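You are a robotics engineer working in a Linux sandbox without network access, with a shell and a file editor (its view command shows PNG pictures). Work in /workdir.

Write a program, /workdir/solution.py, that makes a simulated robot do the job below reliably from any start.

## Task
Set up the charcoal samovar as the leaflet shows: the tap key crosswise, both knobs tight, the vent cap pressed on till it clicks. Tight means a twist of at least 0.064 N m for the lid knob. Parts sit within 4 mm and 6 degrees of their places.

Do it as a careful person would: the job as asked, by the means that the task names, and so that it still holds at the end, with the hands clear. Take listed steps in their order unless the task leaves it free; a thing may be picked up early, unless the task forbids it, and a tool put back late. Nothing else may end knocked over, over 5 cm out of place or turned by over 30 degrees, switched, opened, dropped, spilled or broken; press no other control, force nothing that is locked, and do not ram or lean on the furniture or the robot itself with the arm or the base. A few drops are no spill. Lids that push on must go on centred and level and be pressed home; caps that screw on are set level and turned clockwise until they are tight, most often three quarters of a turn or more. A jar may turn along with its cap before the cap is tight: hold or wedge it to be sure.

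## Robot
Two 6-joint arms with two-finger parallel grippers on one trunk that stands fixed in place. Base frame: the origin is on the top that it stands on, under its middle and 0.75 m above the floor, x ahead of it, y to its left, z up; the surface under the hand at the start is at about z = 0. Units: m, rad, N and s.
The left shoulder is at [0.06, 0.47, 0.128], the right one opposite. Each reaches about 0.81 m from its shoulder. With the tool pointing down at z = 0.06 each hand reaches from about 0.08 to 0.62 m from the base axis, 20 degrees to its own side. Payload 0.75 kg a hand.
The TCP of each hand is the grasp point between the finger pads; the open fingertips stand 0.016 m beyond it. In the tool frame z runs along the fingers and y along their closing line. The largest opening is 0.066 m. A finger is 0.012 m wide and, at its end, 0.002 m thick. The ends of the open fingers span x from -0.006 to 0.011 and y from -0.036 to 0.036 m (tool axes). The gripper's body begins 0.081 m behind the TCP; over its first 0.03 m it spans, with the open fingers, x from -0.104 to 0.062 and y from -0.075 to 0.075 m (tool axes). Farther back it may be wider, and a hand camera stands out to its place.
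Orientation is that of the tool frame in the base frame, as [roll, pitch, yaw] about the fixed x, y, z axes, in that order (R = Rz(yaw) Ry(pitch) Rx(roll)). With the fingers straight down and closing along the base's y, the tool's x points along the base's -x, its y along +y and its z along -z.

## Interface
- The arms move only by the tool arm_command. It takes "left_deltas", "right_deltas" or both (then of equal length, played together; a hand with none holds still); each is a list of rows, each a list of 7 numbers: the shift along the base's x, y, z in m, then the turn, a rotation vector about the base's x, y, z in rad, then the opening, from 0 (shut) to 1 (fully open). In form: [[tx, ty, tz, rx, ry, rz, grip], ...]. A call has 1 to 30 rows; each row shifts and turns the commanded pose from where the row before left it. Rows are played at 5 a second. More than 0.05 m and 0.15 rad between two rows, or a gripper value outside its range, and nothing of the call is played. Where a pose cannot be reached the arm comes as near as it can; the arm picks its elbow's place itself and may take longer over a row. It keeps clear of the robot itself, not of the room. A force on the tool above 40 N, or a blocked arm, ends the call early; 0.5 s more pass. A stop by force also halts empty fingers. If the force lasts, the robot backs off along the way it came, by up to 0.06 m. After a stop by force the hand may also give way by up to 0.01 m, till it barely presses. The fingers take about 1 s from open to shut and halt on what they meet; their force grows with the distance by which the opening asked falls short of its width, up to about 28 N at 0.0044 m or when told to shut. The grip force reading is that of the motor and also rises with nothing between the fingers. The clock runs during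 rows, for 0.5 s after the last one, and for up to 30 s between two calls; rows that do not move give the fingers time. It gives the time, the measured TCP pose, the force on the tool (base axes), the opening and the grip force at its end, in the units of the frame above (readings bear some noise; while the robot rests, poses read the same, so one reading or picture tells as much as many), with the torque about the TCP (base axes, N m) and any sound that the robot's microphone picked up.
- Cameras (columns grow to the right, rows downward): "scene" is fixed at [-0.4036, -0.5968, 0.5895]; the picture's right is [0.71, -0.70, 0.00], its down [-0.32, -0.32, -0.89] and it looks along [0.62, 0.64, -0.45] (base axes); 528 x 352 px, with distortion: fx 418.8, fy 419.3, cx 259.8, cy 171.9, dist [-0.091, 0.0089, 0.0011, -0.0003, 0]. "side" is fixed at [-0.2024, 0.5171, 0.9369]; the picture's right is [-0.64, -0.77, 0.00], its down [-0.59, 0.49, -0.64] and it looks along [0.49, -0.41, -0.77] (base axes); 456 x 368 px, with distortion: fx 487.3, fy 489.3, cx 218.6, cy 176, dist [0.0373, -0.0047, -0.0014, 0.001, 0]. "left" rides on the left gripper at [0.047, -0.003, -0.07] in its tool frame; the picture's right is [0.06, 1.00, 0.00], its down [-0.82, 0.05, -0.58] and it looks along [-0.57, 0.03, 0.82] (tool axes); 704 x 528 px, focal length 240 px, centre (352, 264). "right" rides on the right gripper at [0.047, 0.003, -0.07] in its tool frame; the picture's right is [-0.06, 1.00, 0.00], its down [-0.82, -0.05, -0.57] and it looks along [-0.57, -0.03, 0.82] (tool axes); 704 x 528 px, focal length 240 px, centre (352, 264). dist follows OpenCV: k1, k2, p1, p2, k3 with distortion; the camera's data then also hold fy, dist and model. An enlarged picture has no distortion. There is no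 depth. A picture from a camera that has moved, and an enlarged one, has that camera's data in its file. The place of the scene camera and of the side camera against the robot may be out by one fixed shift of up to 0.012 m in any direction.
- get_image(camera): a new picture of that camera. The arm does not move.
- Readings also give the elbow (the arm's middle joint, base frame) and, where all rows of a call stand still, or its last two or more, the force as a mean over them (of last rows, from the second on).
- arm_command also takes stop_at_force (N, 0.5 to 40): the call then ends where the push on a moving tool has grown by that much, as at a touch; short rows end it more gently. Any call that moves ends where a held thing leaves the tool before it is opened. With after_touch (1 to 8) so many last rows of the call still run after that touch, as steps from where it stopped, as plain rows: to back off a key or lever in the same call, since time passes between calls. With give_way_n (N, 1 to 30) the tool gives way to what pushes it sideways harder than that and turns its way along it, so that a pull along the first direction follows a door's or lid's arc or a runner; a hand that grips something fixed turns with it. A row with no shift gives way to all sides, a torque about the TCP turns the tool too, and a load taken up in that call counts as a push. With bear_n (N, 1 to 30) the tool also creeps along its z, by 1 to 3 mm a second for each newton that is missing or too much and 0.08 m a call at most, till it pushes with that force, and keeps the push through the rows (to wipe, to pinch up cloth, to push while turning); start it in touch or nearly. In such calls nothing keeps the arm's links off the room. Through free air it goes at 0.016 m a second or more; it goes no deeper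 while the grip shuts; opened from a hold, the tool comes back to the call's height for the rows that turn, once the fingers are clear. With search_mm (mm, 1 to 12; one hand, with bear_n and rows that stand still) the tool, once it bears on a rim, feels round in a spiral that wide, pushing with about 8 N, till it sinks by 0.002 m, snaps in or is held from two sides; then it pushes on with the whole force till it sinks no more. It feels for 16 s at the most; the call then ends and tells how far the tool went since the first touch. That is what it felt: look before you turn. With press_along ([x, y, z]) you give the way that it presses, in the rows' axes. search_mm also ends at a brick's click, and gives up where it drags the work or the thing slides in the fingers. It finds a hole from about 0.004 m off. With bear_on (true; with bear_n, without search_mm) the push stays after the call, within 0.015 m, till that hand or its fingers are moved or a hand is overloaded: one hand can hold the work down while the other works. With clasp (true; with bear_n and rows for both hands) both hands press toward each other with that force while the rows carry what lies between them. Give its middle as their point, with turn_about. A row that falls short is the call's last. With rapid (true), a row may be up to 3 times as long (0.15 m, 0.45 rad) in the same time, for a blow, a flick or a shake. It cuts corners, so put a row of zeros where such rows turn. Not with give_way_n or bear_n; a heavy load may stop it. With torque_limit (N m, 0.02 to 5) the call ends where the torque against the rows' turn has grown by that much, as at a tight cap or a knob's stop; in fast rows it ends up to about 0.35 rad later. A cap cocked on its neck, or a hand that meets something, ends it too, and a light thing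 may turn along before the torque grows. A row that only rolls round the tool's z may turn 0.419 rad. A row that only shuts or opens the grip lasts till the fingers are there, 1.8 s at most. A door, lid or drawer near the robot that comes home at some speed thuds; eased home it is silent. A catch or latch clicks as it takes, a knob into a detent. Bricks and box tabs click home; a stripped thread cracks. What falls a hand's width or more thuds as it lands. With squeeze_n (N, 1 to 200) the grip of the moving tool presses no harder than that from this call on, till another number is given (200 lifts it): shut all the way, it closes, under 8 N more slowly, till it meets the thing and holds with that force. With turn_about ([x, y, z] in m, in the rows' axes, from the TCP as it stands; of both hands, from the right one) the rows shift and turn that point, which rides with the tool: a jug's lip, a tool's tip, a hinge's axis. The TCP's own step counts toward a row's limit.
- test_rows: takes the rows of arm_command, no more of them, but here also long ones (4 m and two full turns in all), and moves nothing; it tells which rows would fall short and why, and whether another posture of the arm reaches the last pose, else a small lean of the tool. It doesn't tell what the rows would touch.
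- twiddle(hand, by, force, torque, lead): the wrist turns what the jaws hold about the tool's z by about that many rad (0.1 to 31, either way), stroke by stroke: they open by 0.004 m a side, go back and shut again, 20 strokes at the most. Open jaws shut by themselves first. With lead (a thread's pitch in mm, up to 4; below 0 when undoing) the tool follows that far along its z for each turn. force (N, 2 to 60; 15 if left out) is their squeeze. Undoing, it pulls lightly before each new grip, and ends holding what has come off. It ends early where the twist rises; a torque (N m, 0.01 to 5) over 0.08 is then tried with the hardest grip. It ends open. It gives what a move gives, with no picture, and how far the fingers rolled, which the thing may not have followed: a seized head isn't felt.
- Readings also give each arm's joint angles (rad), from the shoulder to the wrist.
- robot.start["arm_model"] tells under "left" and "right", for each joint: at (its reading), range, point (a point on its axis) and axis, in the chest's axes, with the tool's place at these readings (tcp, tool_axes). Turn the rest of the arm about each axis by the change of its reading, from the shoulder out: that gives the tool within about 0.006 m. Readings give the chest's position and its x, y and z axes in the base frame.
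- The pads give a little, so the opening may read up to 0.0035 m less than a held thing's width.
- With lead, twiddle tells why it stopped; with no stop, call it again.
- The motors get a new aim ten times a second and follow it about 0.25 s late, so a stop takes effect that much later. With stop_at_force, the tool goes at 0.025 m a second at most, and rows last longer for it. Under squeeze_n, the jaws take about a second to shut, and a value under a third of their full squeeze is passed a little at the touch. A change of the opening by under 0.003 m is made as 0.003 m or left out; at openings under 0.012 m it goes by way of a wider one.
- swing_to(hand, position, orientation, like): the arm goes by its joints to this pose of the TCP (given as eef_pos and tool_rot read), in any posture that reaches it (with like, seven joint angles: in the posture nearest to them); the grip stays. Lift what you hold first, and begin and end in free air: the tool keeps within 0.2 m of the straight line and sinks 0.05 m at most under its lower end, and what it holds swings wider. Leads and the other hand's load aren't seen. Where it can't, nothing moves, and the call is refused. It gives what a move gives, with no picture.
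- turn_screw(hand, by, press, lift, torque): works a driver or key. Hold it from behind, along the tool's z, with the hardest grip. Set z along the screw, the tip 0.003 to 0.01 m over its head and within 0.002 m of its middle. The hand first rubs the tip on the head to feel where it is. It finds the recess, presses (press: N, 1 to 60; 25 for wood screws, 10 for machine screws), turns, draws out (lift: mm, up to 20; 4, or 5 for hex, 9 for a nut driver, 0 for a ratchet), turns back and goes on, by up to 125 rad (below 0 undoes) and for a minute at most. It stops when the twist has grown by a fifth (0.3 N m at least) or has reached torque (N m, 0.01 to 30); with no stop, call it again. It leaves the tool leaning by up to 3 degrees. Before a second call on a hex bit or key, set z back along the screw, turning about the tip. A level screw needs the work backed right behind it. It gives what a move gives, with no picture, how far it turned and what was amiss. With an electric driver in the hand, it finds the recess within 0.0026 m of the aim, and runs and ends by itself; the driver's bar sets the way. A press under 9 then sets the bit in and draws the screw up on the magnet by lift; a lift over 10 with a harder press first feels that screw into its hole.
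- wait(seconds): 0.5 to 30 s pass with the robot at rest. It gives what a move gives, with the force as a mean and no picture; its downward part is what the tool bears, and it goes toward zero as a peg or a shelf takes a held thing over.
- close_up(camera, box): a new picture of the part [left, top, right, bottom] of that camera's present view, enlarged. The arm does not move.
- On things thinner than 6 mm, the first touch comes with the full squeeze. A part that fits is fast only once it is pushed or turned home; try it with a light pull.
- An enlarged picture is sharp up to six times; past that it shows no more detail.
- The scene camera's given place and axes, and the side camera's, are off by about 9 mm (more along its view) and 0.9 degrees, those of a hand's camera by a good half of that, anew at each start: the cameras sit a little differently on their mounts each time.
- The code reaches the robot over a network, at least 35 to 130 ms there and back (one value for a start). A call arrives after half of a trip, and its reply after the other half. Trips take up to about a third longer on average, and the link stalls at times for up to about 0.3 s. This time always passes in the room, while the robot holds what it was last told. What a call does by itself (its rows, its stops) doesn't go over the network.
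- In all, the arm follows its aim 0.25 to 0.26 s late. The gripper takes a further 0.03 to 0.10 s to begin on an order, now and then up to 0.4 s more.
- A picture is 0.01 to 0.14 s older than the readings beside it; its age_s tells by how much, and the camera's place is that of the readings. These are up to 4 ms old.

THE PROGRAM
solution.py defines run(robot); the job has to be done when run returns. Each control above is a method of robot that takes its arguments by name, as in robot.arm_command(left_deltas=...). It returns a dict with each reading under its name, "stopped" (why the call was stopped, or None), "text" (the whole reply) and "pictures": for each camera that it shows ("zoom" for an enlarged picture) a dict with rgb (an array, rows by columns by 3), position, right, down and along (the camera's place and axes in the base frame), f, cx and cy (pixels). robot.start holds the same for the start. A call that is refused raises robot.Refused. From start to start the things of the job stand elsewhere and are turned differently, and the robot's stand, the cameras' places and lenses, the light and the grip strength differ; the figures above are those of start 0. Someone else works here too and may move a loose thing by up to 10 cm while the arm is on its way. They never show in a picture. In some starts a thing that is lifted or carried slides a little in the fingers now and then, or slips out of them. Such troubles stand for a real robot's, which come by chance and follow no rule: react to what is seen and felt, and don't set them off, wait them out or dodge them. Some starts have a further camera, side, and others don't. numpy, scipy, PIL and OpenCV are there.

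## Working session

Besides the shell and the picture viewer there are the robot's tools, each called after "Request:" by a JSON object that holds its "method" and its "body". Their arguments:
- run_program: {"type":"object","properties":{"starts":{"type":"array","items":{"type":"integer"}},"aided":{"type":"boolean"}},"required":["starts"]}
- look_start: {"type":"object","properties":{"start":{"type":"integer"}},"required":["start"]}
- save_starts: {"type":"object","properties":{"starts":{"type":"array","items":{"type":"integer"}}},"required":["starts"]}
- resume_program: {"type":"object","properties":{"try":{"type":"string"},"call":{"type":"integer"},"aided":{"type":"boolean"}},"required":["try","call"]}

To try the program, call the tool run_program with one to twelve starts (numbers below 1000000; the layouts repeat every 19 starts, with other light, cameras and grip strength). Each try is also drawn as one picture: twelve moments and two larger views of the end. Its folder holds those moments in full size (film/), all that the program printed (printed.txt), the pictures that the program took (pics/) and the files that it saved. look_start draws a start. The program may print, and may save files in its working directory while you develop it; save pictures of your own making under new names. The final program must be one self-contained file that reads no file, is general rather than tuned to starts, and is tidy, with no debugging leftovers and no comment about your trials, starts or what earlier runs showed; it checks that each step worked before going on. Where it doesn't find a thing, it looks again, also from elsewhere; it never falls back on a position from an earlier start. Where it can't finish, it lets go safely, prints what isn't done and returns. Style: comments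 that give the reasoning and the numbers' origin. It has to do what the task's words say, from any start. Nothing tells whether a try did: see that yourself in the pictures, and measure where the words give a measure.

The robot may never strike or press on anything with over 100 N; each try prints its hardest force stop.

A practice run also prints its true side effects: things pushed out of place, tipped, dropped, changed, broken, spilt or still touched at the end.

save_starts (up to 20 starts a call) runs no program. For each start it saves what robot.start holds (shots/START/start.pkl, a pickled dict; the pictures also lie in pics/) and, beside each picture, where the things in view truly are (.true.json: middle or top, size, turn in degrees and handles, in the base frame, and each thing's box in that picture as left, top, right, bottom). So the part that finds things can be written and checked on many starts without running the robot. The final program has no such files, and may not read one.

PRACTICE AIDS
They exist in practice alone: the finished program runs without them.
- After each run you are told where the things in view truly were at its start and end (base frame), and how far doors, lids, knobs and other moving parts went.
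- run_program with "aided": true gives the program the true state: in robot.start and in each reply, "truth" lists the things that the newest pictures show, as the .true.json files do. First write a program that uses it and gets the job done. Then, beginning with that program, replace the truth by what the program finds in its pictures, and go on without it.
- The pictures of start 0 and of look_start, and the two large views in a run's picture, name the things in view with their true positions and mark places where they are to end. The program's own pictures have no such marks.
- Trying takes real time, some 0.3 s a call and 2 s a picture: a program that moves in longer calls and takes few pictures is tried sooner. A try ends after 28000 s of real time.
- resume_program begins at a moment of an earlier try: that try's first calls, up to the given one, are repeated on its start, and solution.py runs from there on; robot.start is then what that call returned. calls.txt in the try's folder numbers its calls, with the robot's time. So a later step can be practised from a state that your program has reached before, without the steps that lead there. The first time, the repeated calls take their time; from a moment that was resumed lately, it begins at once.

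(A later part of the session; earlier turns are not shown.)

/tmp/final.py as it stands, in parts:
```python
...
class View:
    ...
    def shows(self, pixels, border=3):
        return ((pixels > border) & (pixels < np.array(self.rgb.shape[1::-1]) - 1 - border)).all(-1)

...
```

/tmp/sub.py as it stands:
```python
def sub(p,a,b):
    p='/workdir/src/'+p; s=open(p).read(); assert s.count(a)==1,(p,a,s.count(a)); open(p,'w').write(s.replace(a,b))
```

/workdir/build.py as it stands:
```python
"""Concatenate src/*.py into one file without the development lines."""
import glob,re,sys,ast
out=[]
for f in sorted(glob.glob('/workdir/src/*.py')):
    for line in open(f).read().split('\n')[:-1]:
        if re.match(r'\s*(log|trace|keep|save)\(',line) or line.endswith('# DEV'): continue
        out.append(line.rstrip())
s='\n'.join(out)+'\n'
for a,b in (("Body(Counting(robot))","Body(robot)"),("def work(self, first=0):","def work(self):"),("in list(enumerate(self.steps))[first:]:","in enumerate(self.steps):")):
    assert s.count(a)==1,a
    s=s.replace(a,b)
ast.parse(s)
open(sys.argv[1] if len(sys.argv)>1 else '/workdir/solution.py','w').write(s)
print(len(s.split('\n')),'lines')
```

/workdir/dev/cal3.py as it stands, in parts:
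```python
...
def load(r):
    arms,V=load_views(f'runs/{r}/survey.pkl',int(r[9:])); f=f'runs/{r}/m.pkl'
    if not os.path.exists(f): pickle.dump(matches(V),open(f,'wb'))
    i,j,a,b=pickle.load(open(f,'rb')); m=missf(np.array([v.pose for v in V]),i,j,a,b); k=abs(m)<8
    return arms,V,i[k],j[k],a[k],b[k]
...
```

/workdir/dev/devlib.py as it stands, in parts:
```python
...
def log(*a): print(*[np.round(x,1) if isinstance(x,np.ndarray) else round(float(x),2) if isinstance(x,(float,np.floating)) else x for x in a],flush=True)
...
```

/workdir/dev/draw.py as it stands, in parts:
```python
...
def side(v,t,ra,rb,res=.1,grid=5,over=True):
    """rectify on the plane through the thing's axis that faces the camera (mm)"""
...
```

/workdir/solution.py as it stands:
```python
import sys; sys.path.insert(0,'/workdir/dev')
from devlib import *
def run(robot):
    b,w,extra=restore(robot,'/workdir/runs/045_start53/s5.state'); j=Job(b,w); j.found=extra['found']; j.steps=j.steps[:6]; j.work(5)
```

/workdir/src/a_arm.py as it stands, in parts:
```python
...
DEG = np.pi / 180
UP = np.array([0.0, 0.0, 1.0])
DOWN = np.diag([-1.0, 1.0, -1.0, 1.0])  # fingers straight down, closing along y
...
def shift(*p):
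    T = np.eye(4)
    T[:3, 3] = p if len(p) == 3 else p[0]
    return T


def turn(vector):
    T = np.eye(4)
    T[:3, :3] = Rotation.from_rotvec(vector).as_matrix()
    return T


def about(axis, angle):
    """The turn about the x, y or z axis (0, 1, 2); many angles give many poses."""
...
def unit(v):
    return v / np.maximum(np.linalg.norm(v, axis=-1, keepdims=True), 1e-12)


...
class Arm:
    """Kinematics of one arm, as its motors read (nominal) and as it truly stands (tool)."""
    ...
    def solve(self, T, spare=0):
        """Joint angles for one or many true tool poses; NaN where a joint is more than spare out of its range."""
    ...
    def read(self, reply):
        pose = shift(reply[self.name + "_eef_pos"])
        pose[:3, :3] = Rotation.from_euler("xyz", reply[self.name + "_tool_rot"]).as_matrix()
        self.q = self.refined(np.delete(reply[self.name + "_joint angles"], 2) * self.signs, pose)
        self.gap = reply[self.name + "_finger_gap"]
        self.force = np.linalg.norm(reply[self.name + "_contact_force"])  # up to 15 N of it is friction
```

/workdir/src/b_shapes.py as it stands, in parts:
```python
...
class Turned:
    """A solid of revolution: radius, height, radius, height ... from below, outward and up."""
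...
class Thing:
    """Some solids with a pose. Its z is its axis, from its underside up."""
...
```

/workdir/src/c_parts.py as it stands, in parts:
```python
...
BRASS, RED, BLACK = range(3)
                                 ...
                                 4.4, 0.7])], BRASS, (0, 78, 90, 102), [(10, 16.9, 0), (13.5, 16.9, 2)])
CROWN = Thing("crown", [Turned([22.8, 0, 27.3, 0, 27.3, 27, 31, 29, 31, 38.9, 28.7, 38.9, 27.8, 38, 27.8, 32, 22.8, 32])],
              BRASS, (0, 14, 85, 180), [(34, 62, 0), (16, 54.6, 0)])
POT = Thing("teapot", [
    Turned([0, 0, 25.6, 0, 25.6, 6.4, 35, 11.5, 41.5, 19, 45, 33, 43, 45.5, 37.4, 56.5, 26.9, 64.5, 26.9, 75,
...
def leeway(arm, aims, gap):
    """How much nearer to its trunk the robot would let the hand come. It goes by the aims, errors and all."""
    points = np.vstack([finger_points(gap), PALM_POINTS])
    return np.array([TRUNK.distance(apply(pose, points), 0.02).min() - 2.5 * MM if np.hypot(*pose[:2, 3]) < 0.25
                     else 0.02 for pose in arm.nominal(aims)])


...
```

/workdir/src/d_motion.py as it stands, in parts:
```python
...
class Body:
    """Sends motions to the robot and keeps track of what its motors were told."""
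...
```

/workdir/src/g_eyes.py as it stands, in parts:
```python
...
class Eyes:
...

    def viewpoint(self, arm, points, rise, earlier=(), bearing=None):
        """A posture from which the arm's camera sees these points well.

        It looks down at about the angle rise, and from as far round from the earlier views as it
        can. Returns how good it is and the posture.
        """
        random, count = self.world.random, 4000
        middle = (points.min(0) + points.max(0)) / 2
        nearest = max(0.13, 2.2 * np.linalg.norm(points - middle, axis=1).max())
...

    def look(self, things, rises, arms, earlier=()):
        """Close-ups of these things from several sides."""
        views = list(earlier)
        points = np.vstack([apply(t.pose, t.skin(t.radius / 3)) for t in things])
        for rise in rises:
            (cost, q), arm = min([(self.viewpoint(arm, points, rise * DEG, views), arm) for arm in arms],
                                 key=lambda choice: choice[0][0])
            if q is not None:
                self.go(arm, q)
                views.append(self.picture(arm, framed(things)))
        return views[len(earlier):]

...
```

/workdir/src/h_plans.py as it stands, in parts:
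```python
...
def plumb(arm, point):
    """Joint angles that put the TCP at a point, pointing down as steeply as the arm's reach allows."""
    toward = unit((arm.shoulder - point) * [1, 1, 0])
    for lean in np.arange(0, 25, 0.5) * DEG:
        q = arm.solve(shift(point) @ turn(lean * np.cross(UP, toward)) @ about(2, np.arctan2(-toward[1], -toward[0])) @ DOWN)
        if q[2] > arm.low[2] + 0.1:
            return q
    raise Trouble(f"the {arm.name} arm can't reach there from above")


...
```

Request:
{"method": "resume_program", "body": {"try": "045_start53", "call": 783}}

```text
start 53: the program ran to its end; ended at 2145 s after 424 calls; force stops 0; side effects: none; picture: runs/048_start53/film.png
truly, at the start (base frame, m): tap key middle [0.18, 0.176, 0.041], turned 18.0 degrees; ring lid middle [0.296, 0.316, 0.023], turned -34.0 degrees; samovar crown middle [0.127, 0.257, 0.028], turned 162.0 degrees; small teapot middle [0.385, -0.19, 0.046], turned -111.0 degrees; small teapot lid middle [0.209, -0.226, 0.024], turned -117.0 degrees; lid knob middle [0.054, -0.03, 0.012], turned 66.0 degrees; lid knob middle [0.2, -0.129, 0.021], turned 14.0 degrees; steam vent cap middle [0.236, -0.111, 0.017], turned -82.0 degrees; charcoal samovar middle [0.269, 0.025, 0.125], turned -90.0 degrees; tea board middle [0.275, 0.025, 0.017], turned -90.0 degrees; charcoal samovar leaflet middle [0.54, 0.325, 0.133], turned -90.0 degrees
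truly, at the end (base frame, m): tap key middle [0.191, 0.024, 0.131], turned -90.0 degrees; ring lid middle [0.31, 0.023, 0.202], turned -90.0 degrees; samovar crown middle [0.127, 0.257, 0.028], turned 162.0 degrees; small teapot middle [0.385, -0.191, 0.046], turned -111.0 degrees; small teapot lid middle [0.209, -0.226, 0.024], turned -117.0 degrees; lid knob middle [0.309, 0.077, 0.214], turned -22.0 degrees; lid knob middle [0.31, -0.031, 0.214], turned -79.0 degrees; steam vent cap middle [0.236, -0.115, 0.016], turned -93.0 degrees; charcoal samovar leaflet middle [0.54, 0.325, 0.133], turned -90.0 degrees
 -9.2]
 rake [-0.3 -0.2  1.1 19.8 -5.5 -9.7]
 inspect second knob [ 61.1 -52.3  11.1] 74.58 0.74
second knob 25.0 [308.8  76.2 200.3] left True 4.15 lean 75.0 [33. 55.]
 sight second knob [ 1.  -1.7 -0.4 -0.   0.3  0.8] 0.78
 at [ 0.5  0.2 -0.2 -4.4 -0.9  2.3]
 gap 23.5
 base ring lid [ 0.3  0.6  0.  -1.2 -1.5 -7.7] 0.82
 locate second knob [  0.7   1.7  -2.4  44.1 -79.5   0.3] 0.62
 base ring lid [ 0.1  0.2 -0.1 -0.5  0.9  1.8] 0.77
 locate second knob [ -0.7  -0.1  -2.  -16.4  73.5   0.5] 0.63
 hover [ 0.4  0.2  0.6 -1.3  1.8  0.5]
 down [ 0.1  0.6 -2.6  2.2  3.4 -3.2]
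 base ring lid [-0.1 -0.2  0.3 -3.3  1.8  7.1] 0.77
 locate second knob [ 0.1  0.4 -2.8  1.1  1.3  0. ] 0.83
 miss [ 0.4  0.  -0.2] 0.13
 base ring lid [ 0.5 -1.   0.2 -2.4 -9.  -1. ] 0.82
 locate second knob [-0.1 -1.1  0.2  0.8 -1.4  0. ] 0.78
 lid turned 0.1
check second knob [ 0.  -0.1 -0. ] 0.2 0
 sight samovar [-0.2  1.2 -0.6  5.   3.5 -5.2] 0.49
 at [-0.2 -0.4  0.6 -3.7  5.9  1.7]
 gap 15.6
 sight second knob [ 0.2 -0.  -0.6 -2.4  0.7 -0. ] 0.7
  stroke 1067 1.6 0.08 False [-0.3  0.1  1.6] [-0.1  0.3  0.7] 0.88 23.5
  stroke 1079 1.61 0.04 False [ 0.5 -1.2  0.2] [-1.2 -0.9 -0.4] 1.48 23.5
  stroke 1085 1.6 0.02 False [-0.  -0.2  1.4] [-0.2 -0.2  0.8] 1.45 23.5
  stroke 1091 1.6 0.07 False [-0.5  0.3  2. ] [0.5 0.7 1.1] 1.44 23.5
  stroke 1097 1.61 0.02 False [-0.   0.1  1.5] [0.3 0.3 0.8] 1.57 23.5
  stroke 1103 1.6 0.06 False [ 0.4 -0.6  1.1] [-0.4 -0.6  0.5] 1.49 23.5
  stroke 1110 1.6 0.01 False [ 0.5 -0.8  1. ] [-0.3 -0.9  0.5] 0.65 23.5
  stroke 1120 1.6 0.04 False [-0.1  0.1 -0.1] [ 0.7  0.3 -0.3] 0.82 23.5
  stroke 1128 1.6 0.05 False [-1.3  0.4  0.5] [ 0.8  0.6 -0. ] 0.26 23.5
  stroke 1135 1.6 0.01 False [ 1.5 -0.7  0.9] [ 0.4 -0.9  0.5] 1.17 23.5
  stroke 1144 1.6 0.05 False [ 1.7 -0.4  1.2] [ 2.9 -0.2  0.5] 1.15 23.5
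  stroke 1151 1.6 0.02 False [-0.5  0.8  0.3] [ 4.7  1.6 -0.1] 0.64 23.1
  stroke 1159 1.59 0.07 False [0.5 0.3 1.1] [3.9 1.  0.3] 1.15 23.5
  stroke 1165 1.6 0.08 False [ 0.9 -0.2  0.4] [ 3.2  0.2 -0.3] 1.23 23.5
  stroke 1171 1.6 0.05 False [ 0.8 -0.5  0.2] [ 2.4 -0.2 -0.5] 1.12 23.5
  stroke 1177 0.92 -0.07 True [ 0.  -0.1 -1.6] [ 1.6  0.7 -2. ] 0.9 23.5
  stroke 1183 0.29 -0.03 True [ 0.7 -0.5 -0. ] [ 0.8 -0.1 -0.7] 0.6 23.5
 base ring lid [ 0.2 -1.  -0.  -0.5  5.  -9.6] 0.83
 locate second knob [ 1.  -1.  -3.3  3.   1.7  0. ] 0.78
 lid turned -0.33
check second knob [-0.  -0.1 -3.3] 0.19 0
Done: screw the second knob tight
saved s6 at call 1203 t 2137.0
```

```bash
cd /workdir; python3 build.py; python3 -m pyflakes solution.py 2>&1 | head; awk 'length>120{print FILENAME":"NR": "length}' solution.py; grep -nE "log\(|trace\(|keep\(|save\(|DEV|Counting|\.robot\.n\b" solution.py | grep -v "np.log"; python3 - <<'E'
import ast,re
s=open('/workdir/solution.py').read(); t=ast.parse(s)
names=[n.name for n in ast.walk(t) if isinstance(n,(ast.FunctionDef,ast.ClassDef))]+[x.id for n in t.body if isinstance(n,ast.Assign) for tg in n.targets for x in ast.walk(tg) if isinstance(x,ast.Name)]
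print([n for n in set(names) if len(re.findall(r'\b'+n+r'\b',s))<2])
attrs=set(re.findall(r'self\.(\w+)',s)); print([a for a in attrs if len(re.findall(r'\b'+a+r'\b',s))<2])
for f in [n for n in ast.walk(t) if isinstance(n,ast.FunctionDef)]:
    st={x.id for x in ast.walk(f) if isinstance(x,ast.Name) and isinstance(x.ctx,ast.Store)}|{a.arg for a in f.args.args}
    ld={x.id for x in ast.walk(f) if isinstance(x,ast.Name) and isinstance(x.ctx,ast.Load)}
    if st-ld-{'_','self'}: print(f.name,st-ld-{'_','self'})
E
head -20 solution.py
```

```text
2112 lines
python3.13: No module named pyflakes
solution.py:460: 122
solution.py:1622: 125
[]
[]
search {'score'}
edges {'eye'}
viewpoint {'bearing'}
look {'cost'}
import contextlib
import copy
import itertools

import cv2
import numpy as np
from scipy.optimize import least_squares
from scipy.spatial import ConvexHull
from scipy.spatial.transform import Rotation

MM = 1e-3
DEG = np.pi / 180
UP = np.array([0.0, 0.0, 1.0])
DOWN = np.diag([-1.0, 1.0, -1.0, 1.0])  # fingers straight down, closing along y
FULL_GAP = 0.066


class Trouble(Exception):
    """A step went wrong in a way that a fresh look and another try may mend."""
```

```bash
cd /workdir; cat > /tmp/e7.py <<'E'
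import sys; sys.path.insert(0,'/tmp')
from sub import sub
sub('a_arm.py','''import contextlib
''','''"""Sets up the charcoal samovar as its leaflet shows.

The arms are soft and read their own place wrongly by degrees, so all is done by sight:

1. Both hand cameras survey the table. Features that their pictures share give the arms' errors.
2. Each part is found by its colour, and measured by fitting its shape to the edges in close-ups.
3. A planner picks the hand and a grasp that suits both where the part lies and where it goes.
   If there is none, the part is set down on the board on the way and taken anew.
4. While one hand holds a part over its seat, the other looks at both from the side.
5. For screwing and pressing, the free hand holds the samovar by a handle.
6. Every step is checked in new close-ups, and begun again if it went wrong.

Units are m, rad and N, except that the sizes of shapes are in mm.
"""

import contextlib
''')
sub('a_arm.py','from scipy.optimize import least_squares\n','')
sub('g_eyes.py',', earlier=(), bearing=None):',', earlier=()):')
sub('g_eyes.py','(cost, q), arm = min([(self.viewpoint','(_, q), arm = min([(self.viewpoint')
sub('g_eyes.py','''
                                 key=lambda choice''','''
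                              key=lambda choice''')
sub('c_parts.py','''CROWN = Thing("crown", [Turned([22.8, 0, 27.3, 0, 27.3, 27, 31, 29, 31, 38.9, 28.7, 38.9, 27.8, 38, 27.8, 32, 22.8, 32])],
              BRASS,''','''CROWN = Thing("crown", [
    Turned([22.8, 0, 27.3, 0, 27.3, 27, 31, 29, 31, 38.9, 28.7, 38.9, 27.8, 38, 27.8, 32, 22.8, 32])],
    BRASS,''')
sub('h_plans.py','''    toward = unit((arm.shoulder - point) * [1, 1, 0])
    for lean in np.arange(0, 25, 0.5) * DEG:
        q = arm.solve(shift(point) @ turn(lean * np.cross(UP, toward)) @ about(2, np.arctan2(-toward[1], -toward[0])) @ DOWN)
''','''    x, y, _ = point - arm.shoulder
    for lean in np.arange(0, 25, 0.5) * DEG:
        q = arm.solve(shift(point) @ about(2, np.arctan2(y, x)) @ about(1, -lean) @ DOWN)
''')
E
python3 - <<'E'
import sys; sys.path.insert(0,'/workdir/dev')
from devlib import *
st=pickle.load(open('shots/0/start.pkl','rb')); pickle.dump([plumb(Arm(n,st),np.array([.36,y,.23])) for n in('left','right') for y in (-.05,0,.05)],open('/tmp/pl.pkl','wb'))
E
python3 /tmp/e7.py; python3 - <<'E'
import sys; sys.path.insert(0,'/workdir/dev')
from devlib import *
st=pickle.load(open('shots/0/start.pkl','rb')); print(abs(np.array([plumb(Arm(n,st),np.array([.36,y,.23])) for n in('left','right') for y in (-.05,0,.05)])-pickle.load(open('/tmp/pl.pkl','rb'))).max())
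E
python3 build.py; awk 'length>120{print FILENAME":"NR": "length}' solution.py; python3 -c "import solution"; cp solution.py /tmp/sol_v1.py
```

```text
6.661338147750939e-16
2127 lines
```

Request:
{"method": "run_program", "body": {"starts": [72,91]}}

```text
start 72: the program ran to its end; ended at 2938 s after 1694 calls; force stops 0; side effects: none; picture: runs/049_start72/film.png
truly, at the start (base frame, m): tap key middle [0.18, 0.176, 0.041], turned 18.0 degrees; ring lid middle [0.296, 0.316, 0.023], turned -34.0 degrees; samovar crown middle [0.127, 0.257, 0.028], turned 162.0 degrees; small teapot middle [0.385, -0.19, 0.046], turned -111.0 degrees; small teapot lid middle [0.209, -0.226, 0.024], turned -117.0 degrees; lid knob middle [0.054, -0.03, 0.012], turned 66.0 degrees; lid knob middle [0.2, -0.129, 0.021], turned 14.0 degrees; steam vent cap middle [0.236, -0.111, 0.017], turned -82.0 degrees; charcoal samovar middle [0.269, 0.025, 0.125], turned -90.0 degrees; tea board middle [0.275, 0.025, 0.017], turned -90.0 degrees; charcoal samovar leaflet middle [0.54, 0.325, 0.133], turned -90.0 degrees
truly, at the end (base frame, m): tap key middle [0.192, 0.023, 0.131], turned 90.0 degrees; ring lid middle [0.312, 0.026, 0.202], turned -90.0 degrees; samovar crown middle [0.311, 0.024, 0.236], turned 88.0 degrees; small teapot middle [0.309, 0.024, 0.286], turned -90.0 degrees; small teapot lid middle [0.309, 0.024, 0.332], turned -26.0 degrees; lid knob middle [0.312, 0.08, 0.214], turned 55.0 degrees; lid knob middle [0.312, -0.028, 0.214], turned -98.0 degrees; steam vent cap middle [0.26, 0.026, 0.209], turned -179.0 degrees; charcoal samovar leaflet middle [0.54, 0.325, 0.133], turned -90.0 degrees
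Done: find the parts
Mishap: the left arm was stopped: it fell short
Done: put the tap key in crosswise
Done: put the ring lid on
Done: screw the first knob tight
Done: set the ring lid straight
Done: screw the second knob tight
Done: set the ring lid straight again
Done: press the vent cap on
Done: see that the ring lid is still straight
Done: put the crown on
Done: put the teapot on
Done: put the teapot's lid on
Done: see that the tap key is still crosswise

start 91: the program ran to its end; ended at 3052 s after 1841 calls; force stops 0; side effects: none; picture: runs/049_start91/film.png
truly, at the start (base frame, m): tap key middle [0.18, 0.176, 0.041], turned 18.0 degrees; ring lid middle [0.296, 0.316, 0.023], turned -34.0 degrees; samovar crown middle [0.127, 0.257, 0.028], turned 162.0 degrees; small teapot middle [0.385, -0.19, 0.046], turned -111.0 degrees; small teapot lid middle [0.209, -0.226, 0.024], turned -117.0 degrees; lid knob middle [0.054, -0.03, 0.012], turned 66.0 degrees; lid knob middle [0.2, -0.129, 0.021], turned 14.0 degrees; steam vent cap middle [0.236, -0.111, 0.017], turned -82.0 degrees; charcoal samovar middle [0.269, 0.025, 0.125], turned -90.0 degrees; tea board middle [0.275, 0.025, 0.017], turned -90.0 degrees; charcoal samovar leaflet middle [0.54, 0.325, 0.133], turned -90.0 degrees
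truly, at the end (base frame, m): tap key middle [0.19, 0.026, 0.131], turned -92.0 degrees; ring lid middle [0.31, 0.025, 0.202], turned -90.0 degrees; samovar crown middle [0.309, 0.025, 0.236], turned -32.0 degrees; small teapot middle [0.31, 0.024, 0.286], turned -90.0 degrees; small teapot lid middle [0.309, 0.023, 0.332], turned -163.0 degrees; lid knob middle [0.31, 0.079, 0.214], turned 65.0 degrees; lid knob middle [0.309, -0.029, 0.214], turned -94.0 degrees; steam vent cap middle [0.258, 0.025, 0.209], turned -179.0 degrees; charcoal samovar leaflet middle [0.54, 0.325, 0.133], turned -90.0 degrees
Done: find the parts
Done: put the tap key in crosswise
Done: put the ring lid on
Done: screw the first knob tight
Done: set the ring lid straight
Done: screw the second knob tight
Done: set the ring lid straight again
Done: press the vent cap on
Done: see that the ring lid is still straight
Mishap: the left arm was stopped: stopped in row 5 (left hand): the held thing left the tool; the commanded pose is now the measured one
Done: put the crown on
Done: put the teapot on
Done: put the teapot's lid on
Done: see that the tap key is still crosswise
```

View /workdir/runs/049_start72/film.png

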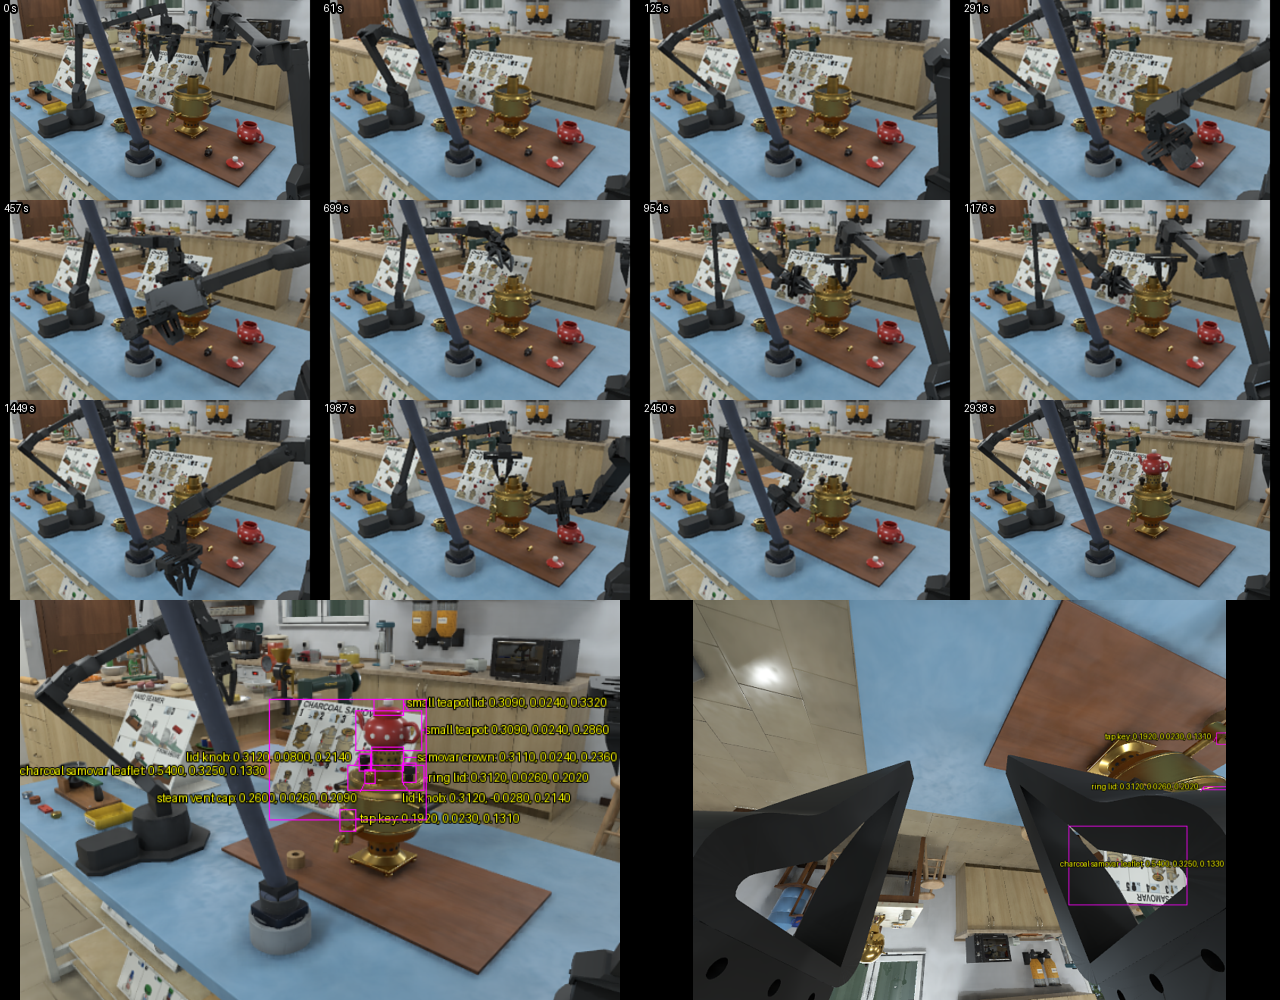

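```bash
cd /workdir; df -h /workdir | tail -1; du -sh runs
```

```text
/dev/vda        252G   14G   68G  18% /
13G	runs
```

```bash
cd /workdir; printf "import sys; sys.path.insert(0,'/workdir/dev')\nfrom devlib import *\n" > solution.py; python3 - <<'E'
s=open('/workdir/dev/devlib.py').read()
if 'LOGFILE' not in s:
    s+='''
LOGFILE=1
import builtins
def print(*a,**k):
    with open('log.txt','a') as f: builtins.print(*a,file=f)
    if str(a[0]).startswith(('Mishap','Not done')) or 'run' not in sys._getframe(0).f_globals.get('_IN',''): builtins.print(*[str(x)[:150] for x in a] if 'run' in globals().get('_IN','') else a,flush=True)
_run=run
def run(robot):
    globals()['_IN']='run'; _run(robot)
'''
    open('/workdir/dev/devlib.py','w').write(s)
E
cd /tmp && python3 -c "
import sys; sys.path.insert(0,'/workdir/dev')
from devlib import *
import devlib
log('a',np.array([1.234,2])); devlib._IN='run'; log('quiet'); devlib.print('Mishap:','x'*200)"; cat /tmp/log.txt | cut -c1-50; rm /tmp/log.txt
```

```text
a [1.2 2. ]
Mishap: xxxxxxxxxxxxxxxxxxxxxxxxxxxxxxxxxxxxxxxxxxxxxxxxxxxxxxxxxxxxxxxxxxxxxxxxxxxxxxxxxxxxxxxxxxxxxxxxxxxxxxxxxxxxxxxxxxxxxxxxxxxxxxxxxxxxxxxxxxxxxxxxxxxxxx
a [1.2 2. ]
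quiet
Mishap: xxxxxxxxxxxxxxxxxxxxxxxxxxxxxxxxxxxxxxxxxx
```

Request:
{"method": "run_program", "body": {"starts": [192,196,199,200,201,207,208,197,203,190,191,205]}}

```text
start 192: the program ran to its end; ended at 4561 s after 2852 calls; force stops 0; side effects: sam crown on the floor; picture: runs/050_start192/film.png
truly, at the start (base frame, m): tap key middle [0.18, 0.2, 0.041], turned -90.0 degrees; ring lid middle [0.344, 0.338, 0.023], turned -96.0 degrees; samovar crown middle [0.19, 0.342, 0.028], turned -156.0 degrees; small teapot middle [0.383, -0.186, 0.046], turned 135.0 degrees; small teapot lid middle [0.147, -0.245, 0.021], turned -175.0 degrees; lid knob middle [0.0, -0.146, 0.013], turned 32.0 degrees; lid knob middle [0.165, -0.08, 0.024], turned -90.0 degrees; steam vent cap middle [0.24, -0.113, 0.017], turned 2.0 degrees; charcoal samovar middle [0.269, 0.075, 0.125], turned -90.0 degrees; tea board middle [0.275, 0.075, 0.017], turned -90.0 degrees; charcoal samovar leaflet middle [0.542, 0.381, 0.133], turned -90.0 degrees
truly, at the end (base frame, m): tap key middle [0.192, 0.076, 0.131], turned -89.0 degrees; ring lid middle [0.313, 0.076, 0.202], turned -90.0 degrees; samovar crown middle [-1.6, 0.487, -0.72], turned -111.0 degrees; small teapot middle [0.384, -0.185, 0.046], turned 136.0 degrees; small teapot lid middle [0.148, -0.249, 0.02], turned -174.0 degrees; lid knob middle [0.313, 0.022, 0.214], turned 139.0 degrees; lid knob middle [0.313, 0.13, 0.214], turned 27.0 degrees; steam vent cap middle [0.261, 0.075, 0.21], turned 162.0 degrees; charcoal samovar leaflet middle [0.542, 0.381, 0.133], turned -90.0 degrees; charcoal samovar middle [0.271, 0.076, 0.125], turned -90.0 degrees
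Mishap: the left arm was stopped: stopped in row 5 (left hand): the held thing left the tool; the commanded pose is now the measured one
Mishap: the crown isn't to be seen
Mishap: the crown isn't to be seen
Mishap: the crown isn't to be seen
Mishap: the crown isn't to be seen
Mishap: the crown isn't to be seen
Not done: put the crown on; put the teapot on; put the teapot's lid on; see that the tap key is still crosswise

start 196: the program ran to its end; ended at 3346 s after 1629 calls; force stops 0; side effects: none; picture: runs/050_start196/film.png
truly, at the start (base frame, m): tap key middle [0.18, 0.15, 0.041], turned -90.0 degrees; ring lid middle [0.335, 0.247, 0.023], turned -90.0 degrees; samovar crown middle [0.189, 0.298, 0.028], turned 27.0 degrees; small teapot middle [0.337, -0.28, 0.046], turned 177.0 degrees; small teapot lid middle [0.168, -0.196, 0.024], turned -161.0 degrees; lid knob middle [0.234, -0.132, 0.02], turned 94.0 degrees; lid knob middle [0.132, -0.13, 0.02], turned 85.0 degrees; steam vent cap middle [0.138, 0.186, 0.016], turned -132.0 degrees; charcoal samovar middle [0.269, 0.025, 0.125], turned -90.0 degrees; tea board middle [0.275, 0.025, 0.017], turned -90.0 degrees; charcoal samovar leaflet middle [0.537, 0.309, 0.133], turned -90.0 degrees
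truly, at the end (base frame, m): tap key middle [0.192, 0.026, 0.131], turned -90.0 degrees; ring lid middle [0.312, 0.025, 0.202], turned -88.0 degrees; samovar crown middle [0.312, 0.025, 0.236], turned -61.0 degrees; small teapot middle [0.311, 0.023, 0.286], turned -90.0 degrees; small teapot lid middle [0.312, 0.025, 0.332], turned -157.0 degrees; lid knob middle [0.314, -0.029, 0.214], turned -96.0 degrees; lid knob middle [0.31, 0.079, 0.214], turned 73.0 degrees; steam vent cap middle [0.26, 0.023, 0.209], turned 150.0 degrees; charcoal samovar leaflet middle [0.537, 0.309, 0.133], turned -90.0 degrees
Mishap: the left arm was stopped: stopped in row 5 (left hand): the held thing left the tool; the commanded pose is now the measured one

start 199: the program ran to its end; ended at 3167 s after 1576 calls; force stops 0; side effects: none; picture: runs/050_start199/film.png
truly, at the start (base frame, m): tap key middle [0.196, 0.184, 0.039], turned -14.0 degrees; ring lid middle [0.344, 0.329, 0.023], turned -84.0 degrees; samovar crown middle [0.112, 0.3, 0.025], turned -111.0 degrees; small teapot middle [0.365, -0.191, 0.046], turned 40.0 degrees; small teapot lid middle [0.129, -0.249, 0.024], turned -88.0 degrees; lid knob middle [0.127, 0.165, 0.02], turned -46.0 degrees; lid knob middle [0.094, -0.106, 0.013], turned -48.0 degrees; steam vent cap middle [0.112, -0.015, 0.011], turned 154.0 degrees; charcoal samovar middle [0.269, 0.025, 0.125], turned -90.0 degrees; tea board middle [0.275, 0.025, 0.017], turned -90.0 degrees; charcoal samovar leaflet middle [0.54, 0.325, 0.133], turned -90.0 degrees
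truly, at the end (base frame, m): tap key middle [0.196, 0.036, 0.131], turned 86.0 degrees; ring lid middle [0.315, 0.028, 0.202], turned -95.0 degrees; samovar crown middle [0.315, 0.028, 0.236], turned 34.0 degrees; small teapot middle [0.316, 0.027, 0.286], turned -94.0 degrees; small teapot lid middle [0.316, 0.027, 0.332], turned -3.0 degrees; lid knob middle [0.32, 0.082, 0.214], turned 76.0 degrees; lid knob middle [0.31, -0.026, 0.214], turned 150.0 degrees; steam vent cap middle [0.263, 0.033, 0.21], turned 117.0 degrees; charcoal samovar leaflet middle [0.54, 0.325, 0.133], turned -90.0 degrees

start 200: the program ran to its end; ended at 2501 s after 1563 calls; force stops 0; side effects: none; picture: runs/050_start200/film.png
truly, at the start (base frame, m): tap key middle [0.268, 0.235, 0.039], turned 150.0 degrees; ring lid middle [0.385, 0.297, 0.023], turned -90.0 degrees; samovar crown middle [0.187, 0.385, 0.025], turned -122.0 degrees; small teapot middle [0.459, -0.138, 0.046], turned -173.0 degrees; small teapot lid middle [0.288, -0.185, 0.024], turned -173.0 degrees; lid knob middle [0.169, -0.024, 0.015], turned 169.0 degrees; lid knob middle [0.2, -0.111, 0.021], turned 45.0 degrees; steam vent cap middle [0.249, -0.127, 0.017], turned 147.0 degrees; charcoal samovar middle [0.319, 0.075, 0.125], turned -90.0 degrees; tea board middle [0.325, 0.075, 0.017], turned -90.0 degrees; charcoal samovar leaflet middle [0.596, 0.398, 0.133], turned -90.0 degrees
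truly, at the end (base frame, m): tap key middle [0.24, 0.074, 0.131], turned -89.0 degrees; ring lid middle [0.252, 0.473, 0.015], turned -131.0 degrees; samovar crown middle [0.183, 0.384, 0.025], turned -117.0 degrees; small teapot middle [0.459, -0.138, 0.046], turned -173.0 degrees; small teapot lid middle [0.288, -0.185, 0.024], turned -173.0 degrees; lid knob middle [0.169, -0.025, 0.015], turned 172.0 degrees; lid knob middle [0.203, -0.114, 0.021], turned -36.0 degrees; steam vent cap middle [0.251, -0.123, 0.016], turned 73.0 degrees; charcoal samovar middle [0.319, 0.075, 0.125], turned -90.0 degrees; charcoal samovar leaflet middle [0.596, 0.398, 0.133], turned -90.0 degrees
Mishap: the left arm was stopped: stopped in row 5 (left hand): the held thing left the tool; the commanded pose is now the measured one
Mishap: the samovar isn't to be seen
Mishap: the ring lid isn't to be seen
Mishap: the ring lid isn't to be seen
Mishap: the ring lid isn't to be seen
Mishap: the ring lid isn't to be seen
Not done: put the ring lid on; screw the first knob tight; set the ring lid straight; screw the second knob tight; set the ring lid straight again; press the ve

start 201: the program ran to its end; ended at 2966 s after 1725 calls; force stops 0; side effects: none; picture: runs/050_start201/film.png
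truly, at the start (base frame, m): tap key middle [0.239, 0.189, 0.039], turned -23.0 degrees; ring lid middle [0.385, 0.247, 0.023], turned -90.0 degrees; samovar crown middle [0.215, 0.347, 0.025], turned 12.0 degrees; small teapot middle [0.454, -0.236, 0.046], turned 49.0 degrees; small teapot lid middle [0.186, -0.281, 0.024], turned 179.0 degrees; lid knob middle [0.271, -0.134, 0.021], turned 6.0 degrees; lid knob middle [0.066, -0.167, 0.013], turned -177.0 degrees; steam vent cap middle [0.221, -0.112, 0.017], turned -96.0 degrees; charcoal samovar middle [0.319, 0.025, 0.125], turned -90.0 degrees; tea board middle [0.325, 0.025, 0.017], turned -90.0 degrees; charcoal samovar leaflet middle [0.591, 0.331, 0.133], turned -90.0 degrees
truly, at the end (base frame, m): tap key middle [0.241, 0.026, 0.131], turned 91.0 degrees; ring lid middle [0.362, 0.025, 0.202], turned -90.0 degrees; samovar crown middle [0.36, 0.026, 0.236], turned -177.0 degrees; small teapot middle [0.36, 0.026, 0.286], turned -90.0 degrees; small teapot lid middle [0.36, 0.027, 0.332], turned 90.0 degrees; lid knob middle [0.361, 0.079, 0.214], turned 92.0 degrees; lid knob middle [0.362, -0.029, 0.214], turned 133.0 degrees; steam vent cap middle [0.309, 0.025, 0.21], turned 154.0 degrees; charcoal samovar leaflet middle [0.591, 0.331, 0.133], turned -90.0 degrees; scrap tray middle [0.085, 0.695, 0.014], turned -90.0 degrees
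Mishap: the left arm was stopped: stopped in row 1 (left hand): the held thing left the tool; the commanded pose is now the measured one

start 207: the program ran to its end; ended at 3351 s after 1670 calls; force stops 0; side effects: none; picture: runs/050_start207/film.png
truly, at the start (base frame, m): tap key middle [0.262, 0.224, 0.039], turned -169.0 degrees; ring lid middle [0.392, 0.387, 0.022], turned -83.0 degrees; samovar crown middle [0.219, 0.326, 0.028], turned 45.0 degrees; small teapot middle [0.321, -0.209, 0.046], turned -176.0 degrees; small teapot lid middle [0.186, -0.195, 0.024], turned -128.0 degrees; lid knob middle [0.279, -0.064, 0.021], turned -63.0 degrees; lid knob middle [0.294, -0.114, 0.021], turned 41.0 degrees; steam vent cap middle [0.158, 0.04, 0.011], turned 157.0 degrees; charcoal samovar middle [0.319, 0.075, 0.125], turned -90.0 degrees; charcoal samovar leaflet middle [0.593, 0.372, 0.133], turned -91.0 degrees; tea board middle [0.325, 0.075, 0.017], turned -90.0 degrees
truly, at the end (base frame, m): tap key middle [0.241, 0.079, 0.131], turned -91.0 degrees; ring lid middle [0.361, 0.077, 0.202], turned -90.0 degrees; samovar crown middle [0.361, 0.078, 0.236], turned -45.0 degrees; small teapot middle [0.359, 0.076, 0.286], turned -90.0 degrees; small teapot lid middle [0.359, 0.076, 0.332], turned -141.0 degrees; lid knob middle [0.361, 0.131, 0.214], turned 52.0 degrees; lid knob middle [0.36, 0.023, 0.214], turned -66.0 degrees; steam vent cap middle [0.309, 0.078, 0.209], turned 168.0 degrees; charcoal samovar leaflet middle [0.593, 0.372, 0.133], turned -91.0 degrees; charcoal samovar middle [0.32, 0.078, 0.125], turned -90.0 degrees

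start 208: the program ran to its end; ended at 2549 s after 1417 calls; force stops 0; side effects: none; picture: runs/050_start208/film.png
truly, at the start (base frame, m): tap key middle [0.227, 0.155, 0.039], turned 102.0 degrees; ring lid middle [0.336, 0.266, 0.023], turned 94.0 degrees; samovar crown middle [0.173, 0.247, 0.028], turned -149.0 degrees; small teapot middle [0.421, -0.287, 0.046], turned 151.0 degrees; small teapot lid middle [0.137, -0.332, 0.024], turned -163.0 degrees; lid knob middle [0.214, -0.193, 0.021], turned 0.0 degrees; lid knob middle [0.124, -0.083, 0.02], turned 62.0 degrees; steam vent cap middle [0.153, -0.198, 0.016], turned -77.0 degrees; charcoal samovar middle [0.269, -0.025, 0.125], turned -90.0 degrees; tea board middle [0.275, -0.025, 0.017], turned -90.0 degrees; charcoal samovar leaflet middle [0.539, 0.263, 0.133], turned -90.0 degrees
truly, at the end (base frame, m): tap key middle [0.191, -0.024, 0.131], turned 90.0 degrees; ring lid middle [0.31, -0.023, 0.202], turned -89.0 degrees; samovar crown middle [0.311, -0.025, 0.236], turned 137.0 degrees; small teapot middle [0.31, -0.026, 0.286], turned -90.0 degrees; small teapot lid middle [0.31, -0.025, 0.332], turned 31.0 degrees; lid knob middle [0.311, -0.077, 0.214], turned -112.0 degrees; lid knob middle [0.309, 0.031, 0.214], turned 142.0 degrees; steam vent cap middle [0.258, -0.024, 0.21], turned -156.0 degrees; charcoal samovar leaflet middle [0.539, 0.263, 0.133], turned -90.0 degrees; scrap tray middle [0.035, 0.645, 0.014], turned -90.0 degrees

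start 197: the program ran to its end; ended at 2894 s after 1659 calls; force stops 0; side effects: none; picture: runs/050_start197/film.png
truly, at the start (base frame, m): tap key middle [0.223, 0.175, 0.039], turned -54.0 degrees; ring lid middle [0.343, 0.27, 0.023], turned -7.0 degrees; samovar crown middle [0.162, 0.318, 0.028], turned -153.0 degrees; small teapot middle [0.309, -0.235, 0.046], turned -114.0 degrees; small teapot lid middle [0.171, -0.225, 0.024], turned 8.0 degrees; lid knob middle [0.165, -0.07, 0.024], turned -90.0 degrees; lid knob middle [0.053, -0.151, 0.013], turned 5.0 degrees; steam vent cap middle [0.225, -0.1, 0.019], turned -90.0 degrees; charcoal samovar middle [0.269, 0.025, 0.125], turned -90.0 degrees; tea board middle [0.275, 0.025, 0.017], turned -90.0 degrees; charcoal samovar leaflet middle [0.539, 0.295, 0.133], turned -90.0 degrees
truly, at the end (base frame, m): tap key middle [0.191, 0.025, 0.131], turned -91.0 degrees; ring lid middle [0.311, 0.025, 0.202], turned -88.0 degrees; samovar crown middle [0.31, 0.024, 0.236], turned 89.0 degrees; small teapot middle [0.312, 0.025, 0.286], turned -90.0 degrees; small teapot lid middle [0.311, 0.026, 0.332], turned 24.0 degrees; lid knob middle [0.309, 0.079, 0.214], turned -129.0 degrees; lid knob middle [0.313, -0.029, 0.214], turned -49.0 degrees; steam vent cap middle [0.259, 0.023, 0.209], turned -164.0 degrees; charcoal samovar leaflet middle [0.539, 0.295, 0.133], turned -90.0 degrees
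Mishap: the right arm was stopped: it fell short
Mishap: the right arm was stopped: stopped in row 3 (right hand): the held thing left the tool; the commanded pose is now the measured one

start 203: the program ran to its end; ended at 3482 s after 1765 calls; force stops 0; side effects: none; picture: runs/050_start203/film.png
truly, at the start (base frame, m): tap key middle [0.241, 0.199, 0.039], turned 43.0 degrees; ring lid middle [0.347, 0.34, 0.022], turned -113.0 degrees; samovar crown middle [0.178, 0.267, 0.028], turned 81.0 degrees; small teapot middle [0.401, -0.248, 0.046], turned -10.0 degrees; small teapot lid middle [0.235, -0.273, 0.024], turned 127.0 degrees; lid knob middle [0.177, 0.148, 0.021], turned 95.0 degrees; lid knob middle [0.295, -0.155, 0.021], turned 30.0 degrees; steam vent cap middle [0.249, -0.151, 0.017], turned 4.0 degrees; charcoal samovar middle [0.319, 0.025, 0.125], turned -90.0 degrees; tea board middle [0.325, 0.025, 0.017], turned -90.0 degrees; charcoal samovar leaflet middle [0.59, 0.325, 0.133], turned -90.0 degrees
truly, at the end (base frame, m): tap key middle [0.245, 0.027, 0.131], turned -91.0 degrees; ring lid middle [0.363, 0.027, 0.202], turned -89.0 degrees; samovar crown middle [0.365, 0.026, 0.236], turned 36.0 degrees; small teapot middle [0.366, 0.026, 0.286], turned -90.0 degrees; small teapot lid middle [0.366, 0.026, 0.332], turned 175.0 degrees; lid knob middle [0.362, 0.081, 0.214], turned 115.0 degrees; lid knob middle [0.364, -0.027, 0.214], turned -67.0 degrees; steam vent cap middle [0.311, 0.026, 0.21], turned -159.0 degrees; charcoal samovar leaflet middle [0.59, 0.325, 0.133], turned -90.0 degrees; scrap tray middle [0.085, 0.695, 0.014], turned -90.0 degrees
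Mishap: the left arm was stopped: stopped in row 8 (left hand): the held thing left the tool; the commanded pose is now the measured one
Mishap: the right arm was stopped: it fell short

start 190: the program ran to its end; ended at 2997 s after 1444 calls; force stops 0; side effects: none; picture: runs/050_start190/film.png
truly, at the start (base frame, m): tap key middle [0.225, 0.125, 0.039], turned -117.0 degrees; ring lid middle [0.335, 0.197, 0.023], turned -90.0 degrees; samovar crown middle [0.198, 0.25, 0.028], turned -17.0 degrees; small teapot middle [0.359, -0.255, 0.046], turned 51.0 degrees; small teapot lid middle [0.169, -0.298, 0.024], turned -36.0 degrees; lid knob middle [0.223, -0.223, 0.021], turned -19.0 degrees; lid knob middle [0.145, -0.211, 0.021], turned 110.0 degrees; steam vent cap middle [0.118, 0.107, 0.01], turned -134.0 degrees; charcoal samovar middle [0.269, -0.025, 0.125], turned -90.0 degrees; tea board middle [0.275, -0.025, 0.017], turned -90.0 degrees; charcoal samovar leaflet middle [0.539, 0.28, 0.133], turned -91.0 degrees
truly, at the end (base frame, m): tap key middle [0.191, -0.025, 0.131], turned -90.0 degrees; ring lid middle [0.311, -0.027, 0.202], turned -92.0 degrees; samovar crown middle [0.312, -0.027, 0.236], turned 72.0 degrees; small teapot middle [0.313, -0.029, 0.286], turned -89.0 degrees; small teapot lid middle [0.313, -0.027, 0.332], turned -142.0 degrees; lid knob middle [0.309, -0.081, 0.214], turned -115.0 degrees; lid knob middle [0.313, 0.027, 0.214], turned 92.0 degrees; steam vent cap middle [0.259, -0.025, 0.209], turned -177.0 degrees; charcoal samovar leaflet middle [0.539, 0.28, 0.133], turned -91.0 degrees; scrap tray middle [0.035, 0.645, 0.014], turned -90.0 degrees

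start 191: the program ran to its end; ended at 4549 s after 2831 calls; force stops 0; side effects: none; picture: runs/050_start191/film.png
truly, at the start (base frame, m): tap key middle [0.13, 0.15, 0.041], turned -90.0 degrees; ring lid middle [0.262, 0.326, 0.023], turned -50.0 degrees; samovar crown middle [0.062, 0.267, 0.025], turned 47.0 degrees; small teapot middle [0.344, -0.222, 0.046], turned -64.0 degrees; small teapot lid middle [0.169, -0.279, 0.024], turned 37.0 degrees; lid knob middle [0.196, 0.171, 0.021], turned -1.0 degrees; lid knob middle [0.115, -0.13, 0.024], turned -90.0 degrees; steam vent cap middle [0.153, -0.124, 0.017], turned 50.0 degrees; charcoal samovar middle [0.219, 0.025, 0.125], turned -90.0 degrees; charcoal samovar leaflet middle [0.489, 0.311, 0.133], turned -90.0 degrees; tea board middle [0.225, 0.025, 0.017], turned -90.0 degrees
truly, at the end (base frame, m): tap key middle [0.141, 0.028, 0.131], turned -92.0 degrees; ring lid middle [0.261, 0.027, 0.202], turned -91.0 degrees; samovar crown middle [0.26, 0.027, 0.236], turned 123.0 degrees; small teapot middle [0.202, -0.364, 0.043], turned -136.0 degrees; small teapot lid middle [0.169, -0.278, 0.024], turned 37.0 degrees; lid knob middle [0.262, 0.081, 0.214], turned 92.0 degrees; lid knob middle [0.26, -0.027, 0.214], turned -165.0 degrees; steam vent cap middle [0.209, 0.028, 0.21], turned -163.0 degrees; charcoal samovar leaflet middle [0.489, 0.311, 0.133], turned -90.0 degrees
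Mishap: the right arm was stopped: stopped in row 5 (right hand): the held thing left the tool; the commanded pose is now the measured one
Mishap: the teapot isn't to be seen
Mishap: the teapot isn't to be seen
Mishap: the teapot isn't to be seen
Mishap: the teapot isn't to be seen
Mishap: the teapot isn't to be seen
Not done: put the teapot on; put the teapot's lid on; see that the tap key is still crosswise

start 205: the program did not end by itself; ended at 128 s after 96 calls; force stops 0; side effects: none; picture: runs/050_start205/film.png
truly, at the start (base frame, m): tap key middle [0.18, 0.176, 0.041], turned 18.0 degrees; ring lid middle [0.296, 0.316, 0.023], turned -34.0 degrees; samovar crown middle [0.127, 0.257, 0.028], turned 162.0 degrees; small teapot middle [0.385, -0.19, 0.046], turned -111.0 degrees; small teapot lid middle [0.209, -0.226, 0.024], turned -117.0 degrees; lid knob middle [0.054, -0.03, 0.012], turned 66.0 degrees; lid knob middle [0.2, -0.129, 0.021], turned 14.0 degrees; steam vent cap middle [0.236, -0.111, 0.017], turned -82.0 degrees; charcoal samovar middle [0.269, 0.025, 0.125], turned -90.0 degrees; tea board middle [0.275, 0.025, 0.017], turned -90.0 degrees; charcoal samovar leaflet middle [0.54, 0.325, 0.133], turned -90.0 degrees
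truly, at the end (base frame, m): tap key middle [0.18, 0.176, 0.041], turned 18.0 degrees; ring lid middle [0.296, 0.316, 0.023], turned -34.0 degrees; samovar crown middle [0.127, 0.257, 0.028], turned 162.0 degrees; small teapot middle [0.385, -0.19, 0.046], turned -111.0 degrees; small teapot lid middle [0.209, -0.226, 0.024], turned -117.0 degrees; lid knob middle [0.054, -0.03, 0.012], turned 66.0 degrees; lid knob middle [0.2, -0.129, 0.021], turned 14.0 degrees; steam vent cap middle [0.236, -0.111, 0.017], turned -82.0 degrees; charcoal samovar leaflet middle [0.54, 0.325, 0.133], turned -90.0 degrees
```

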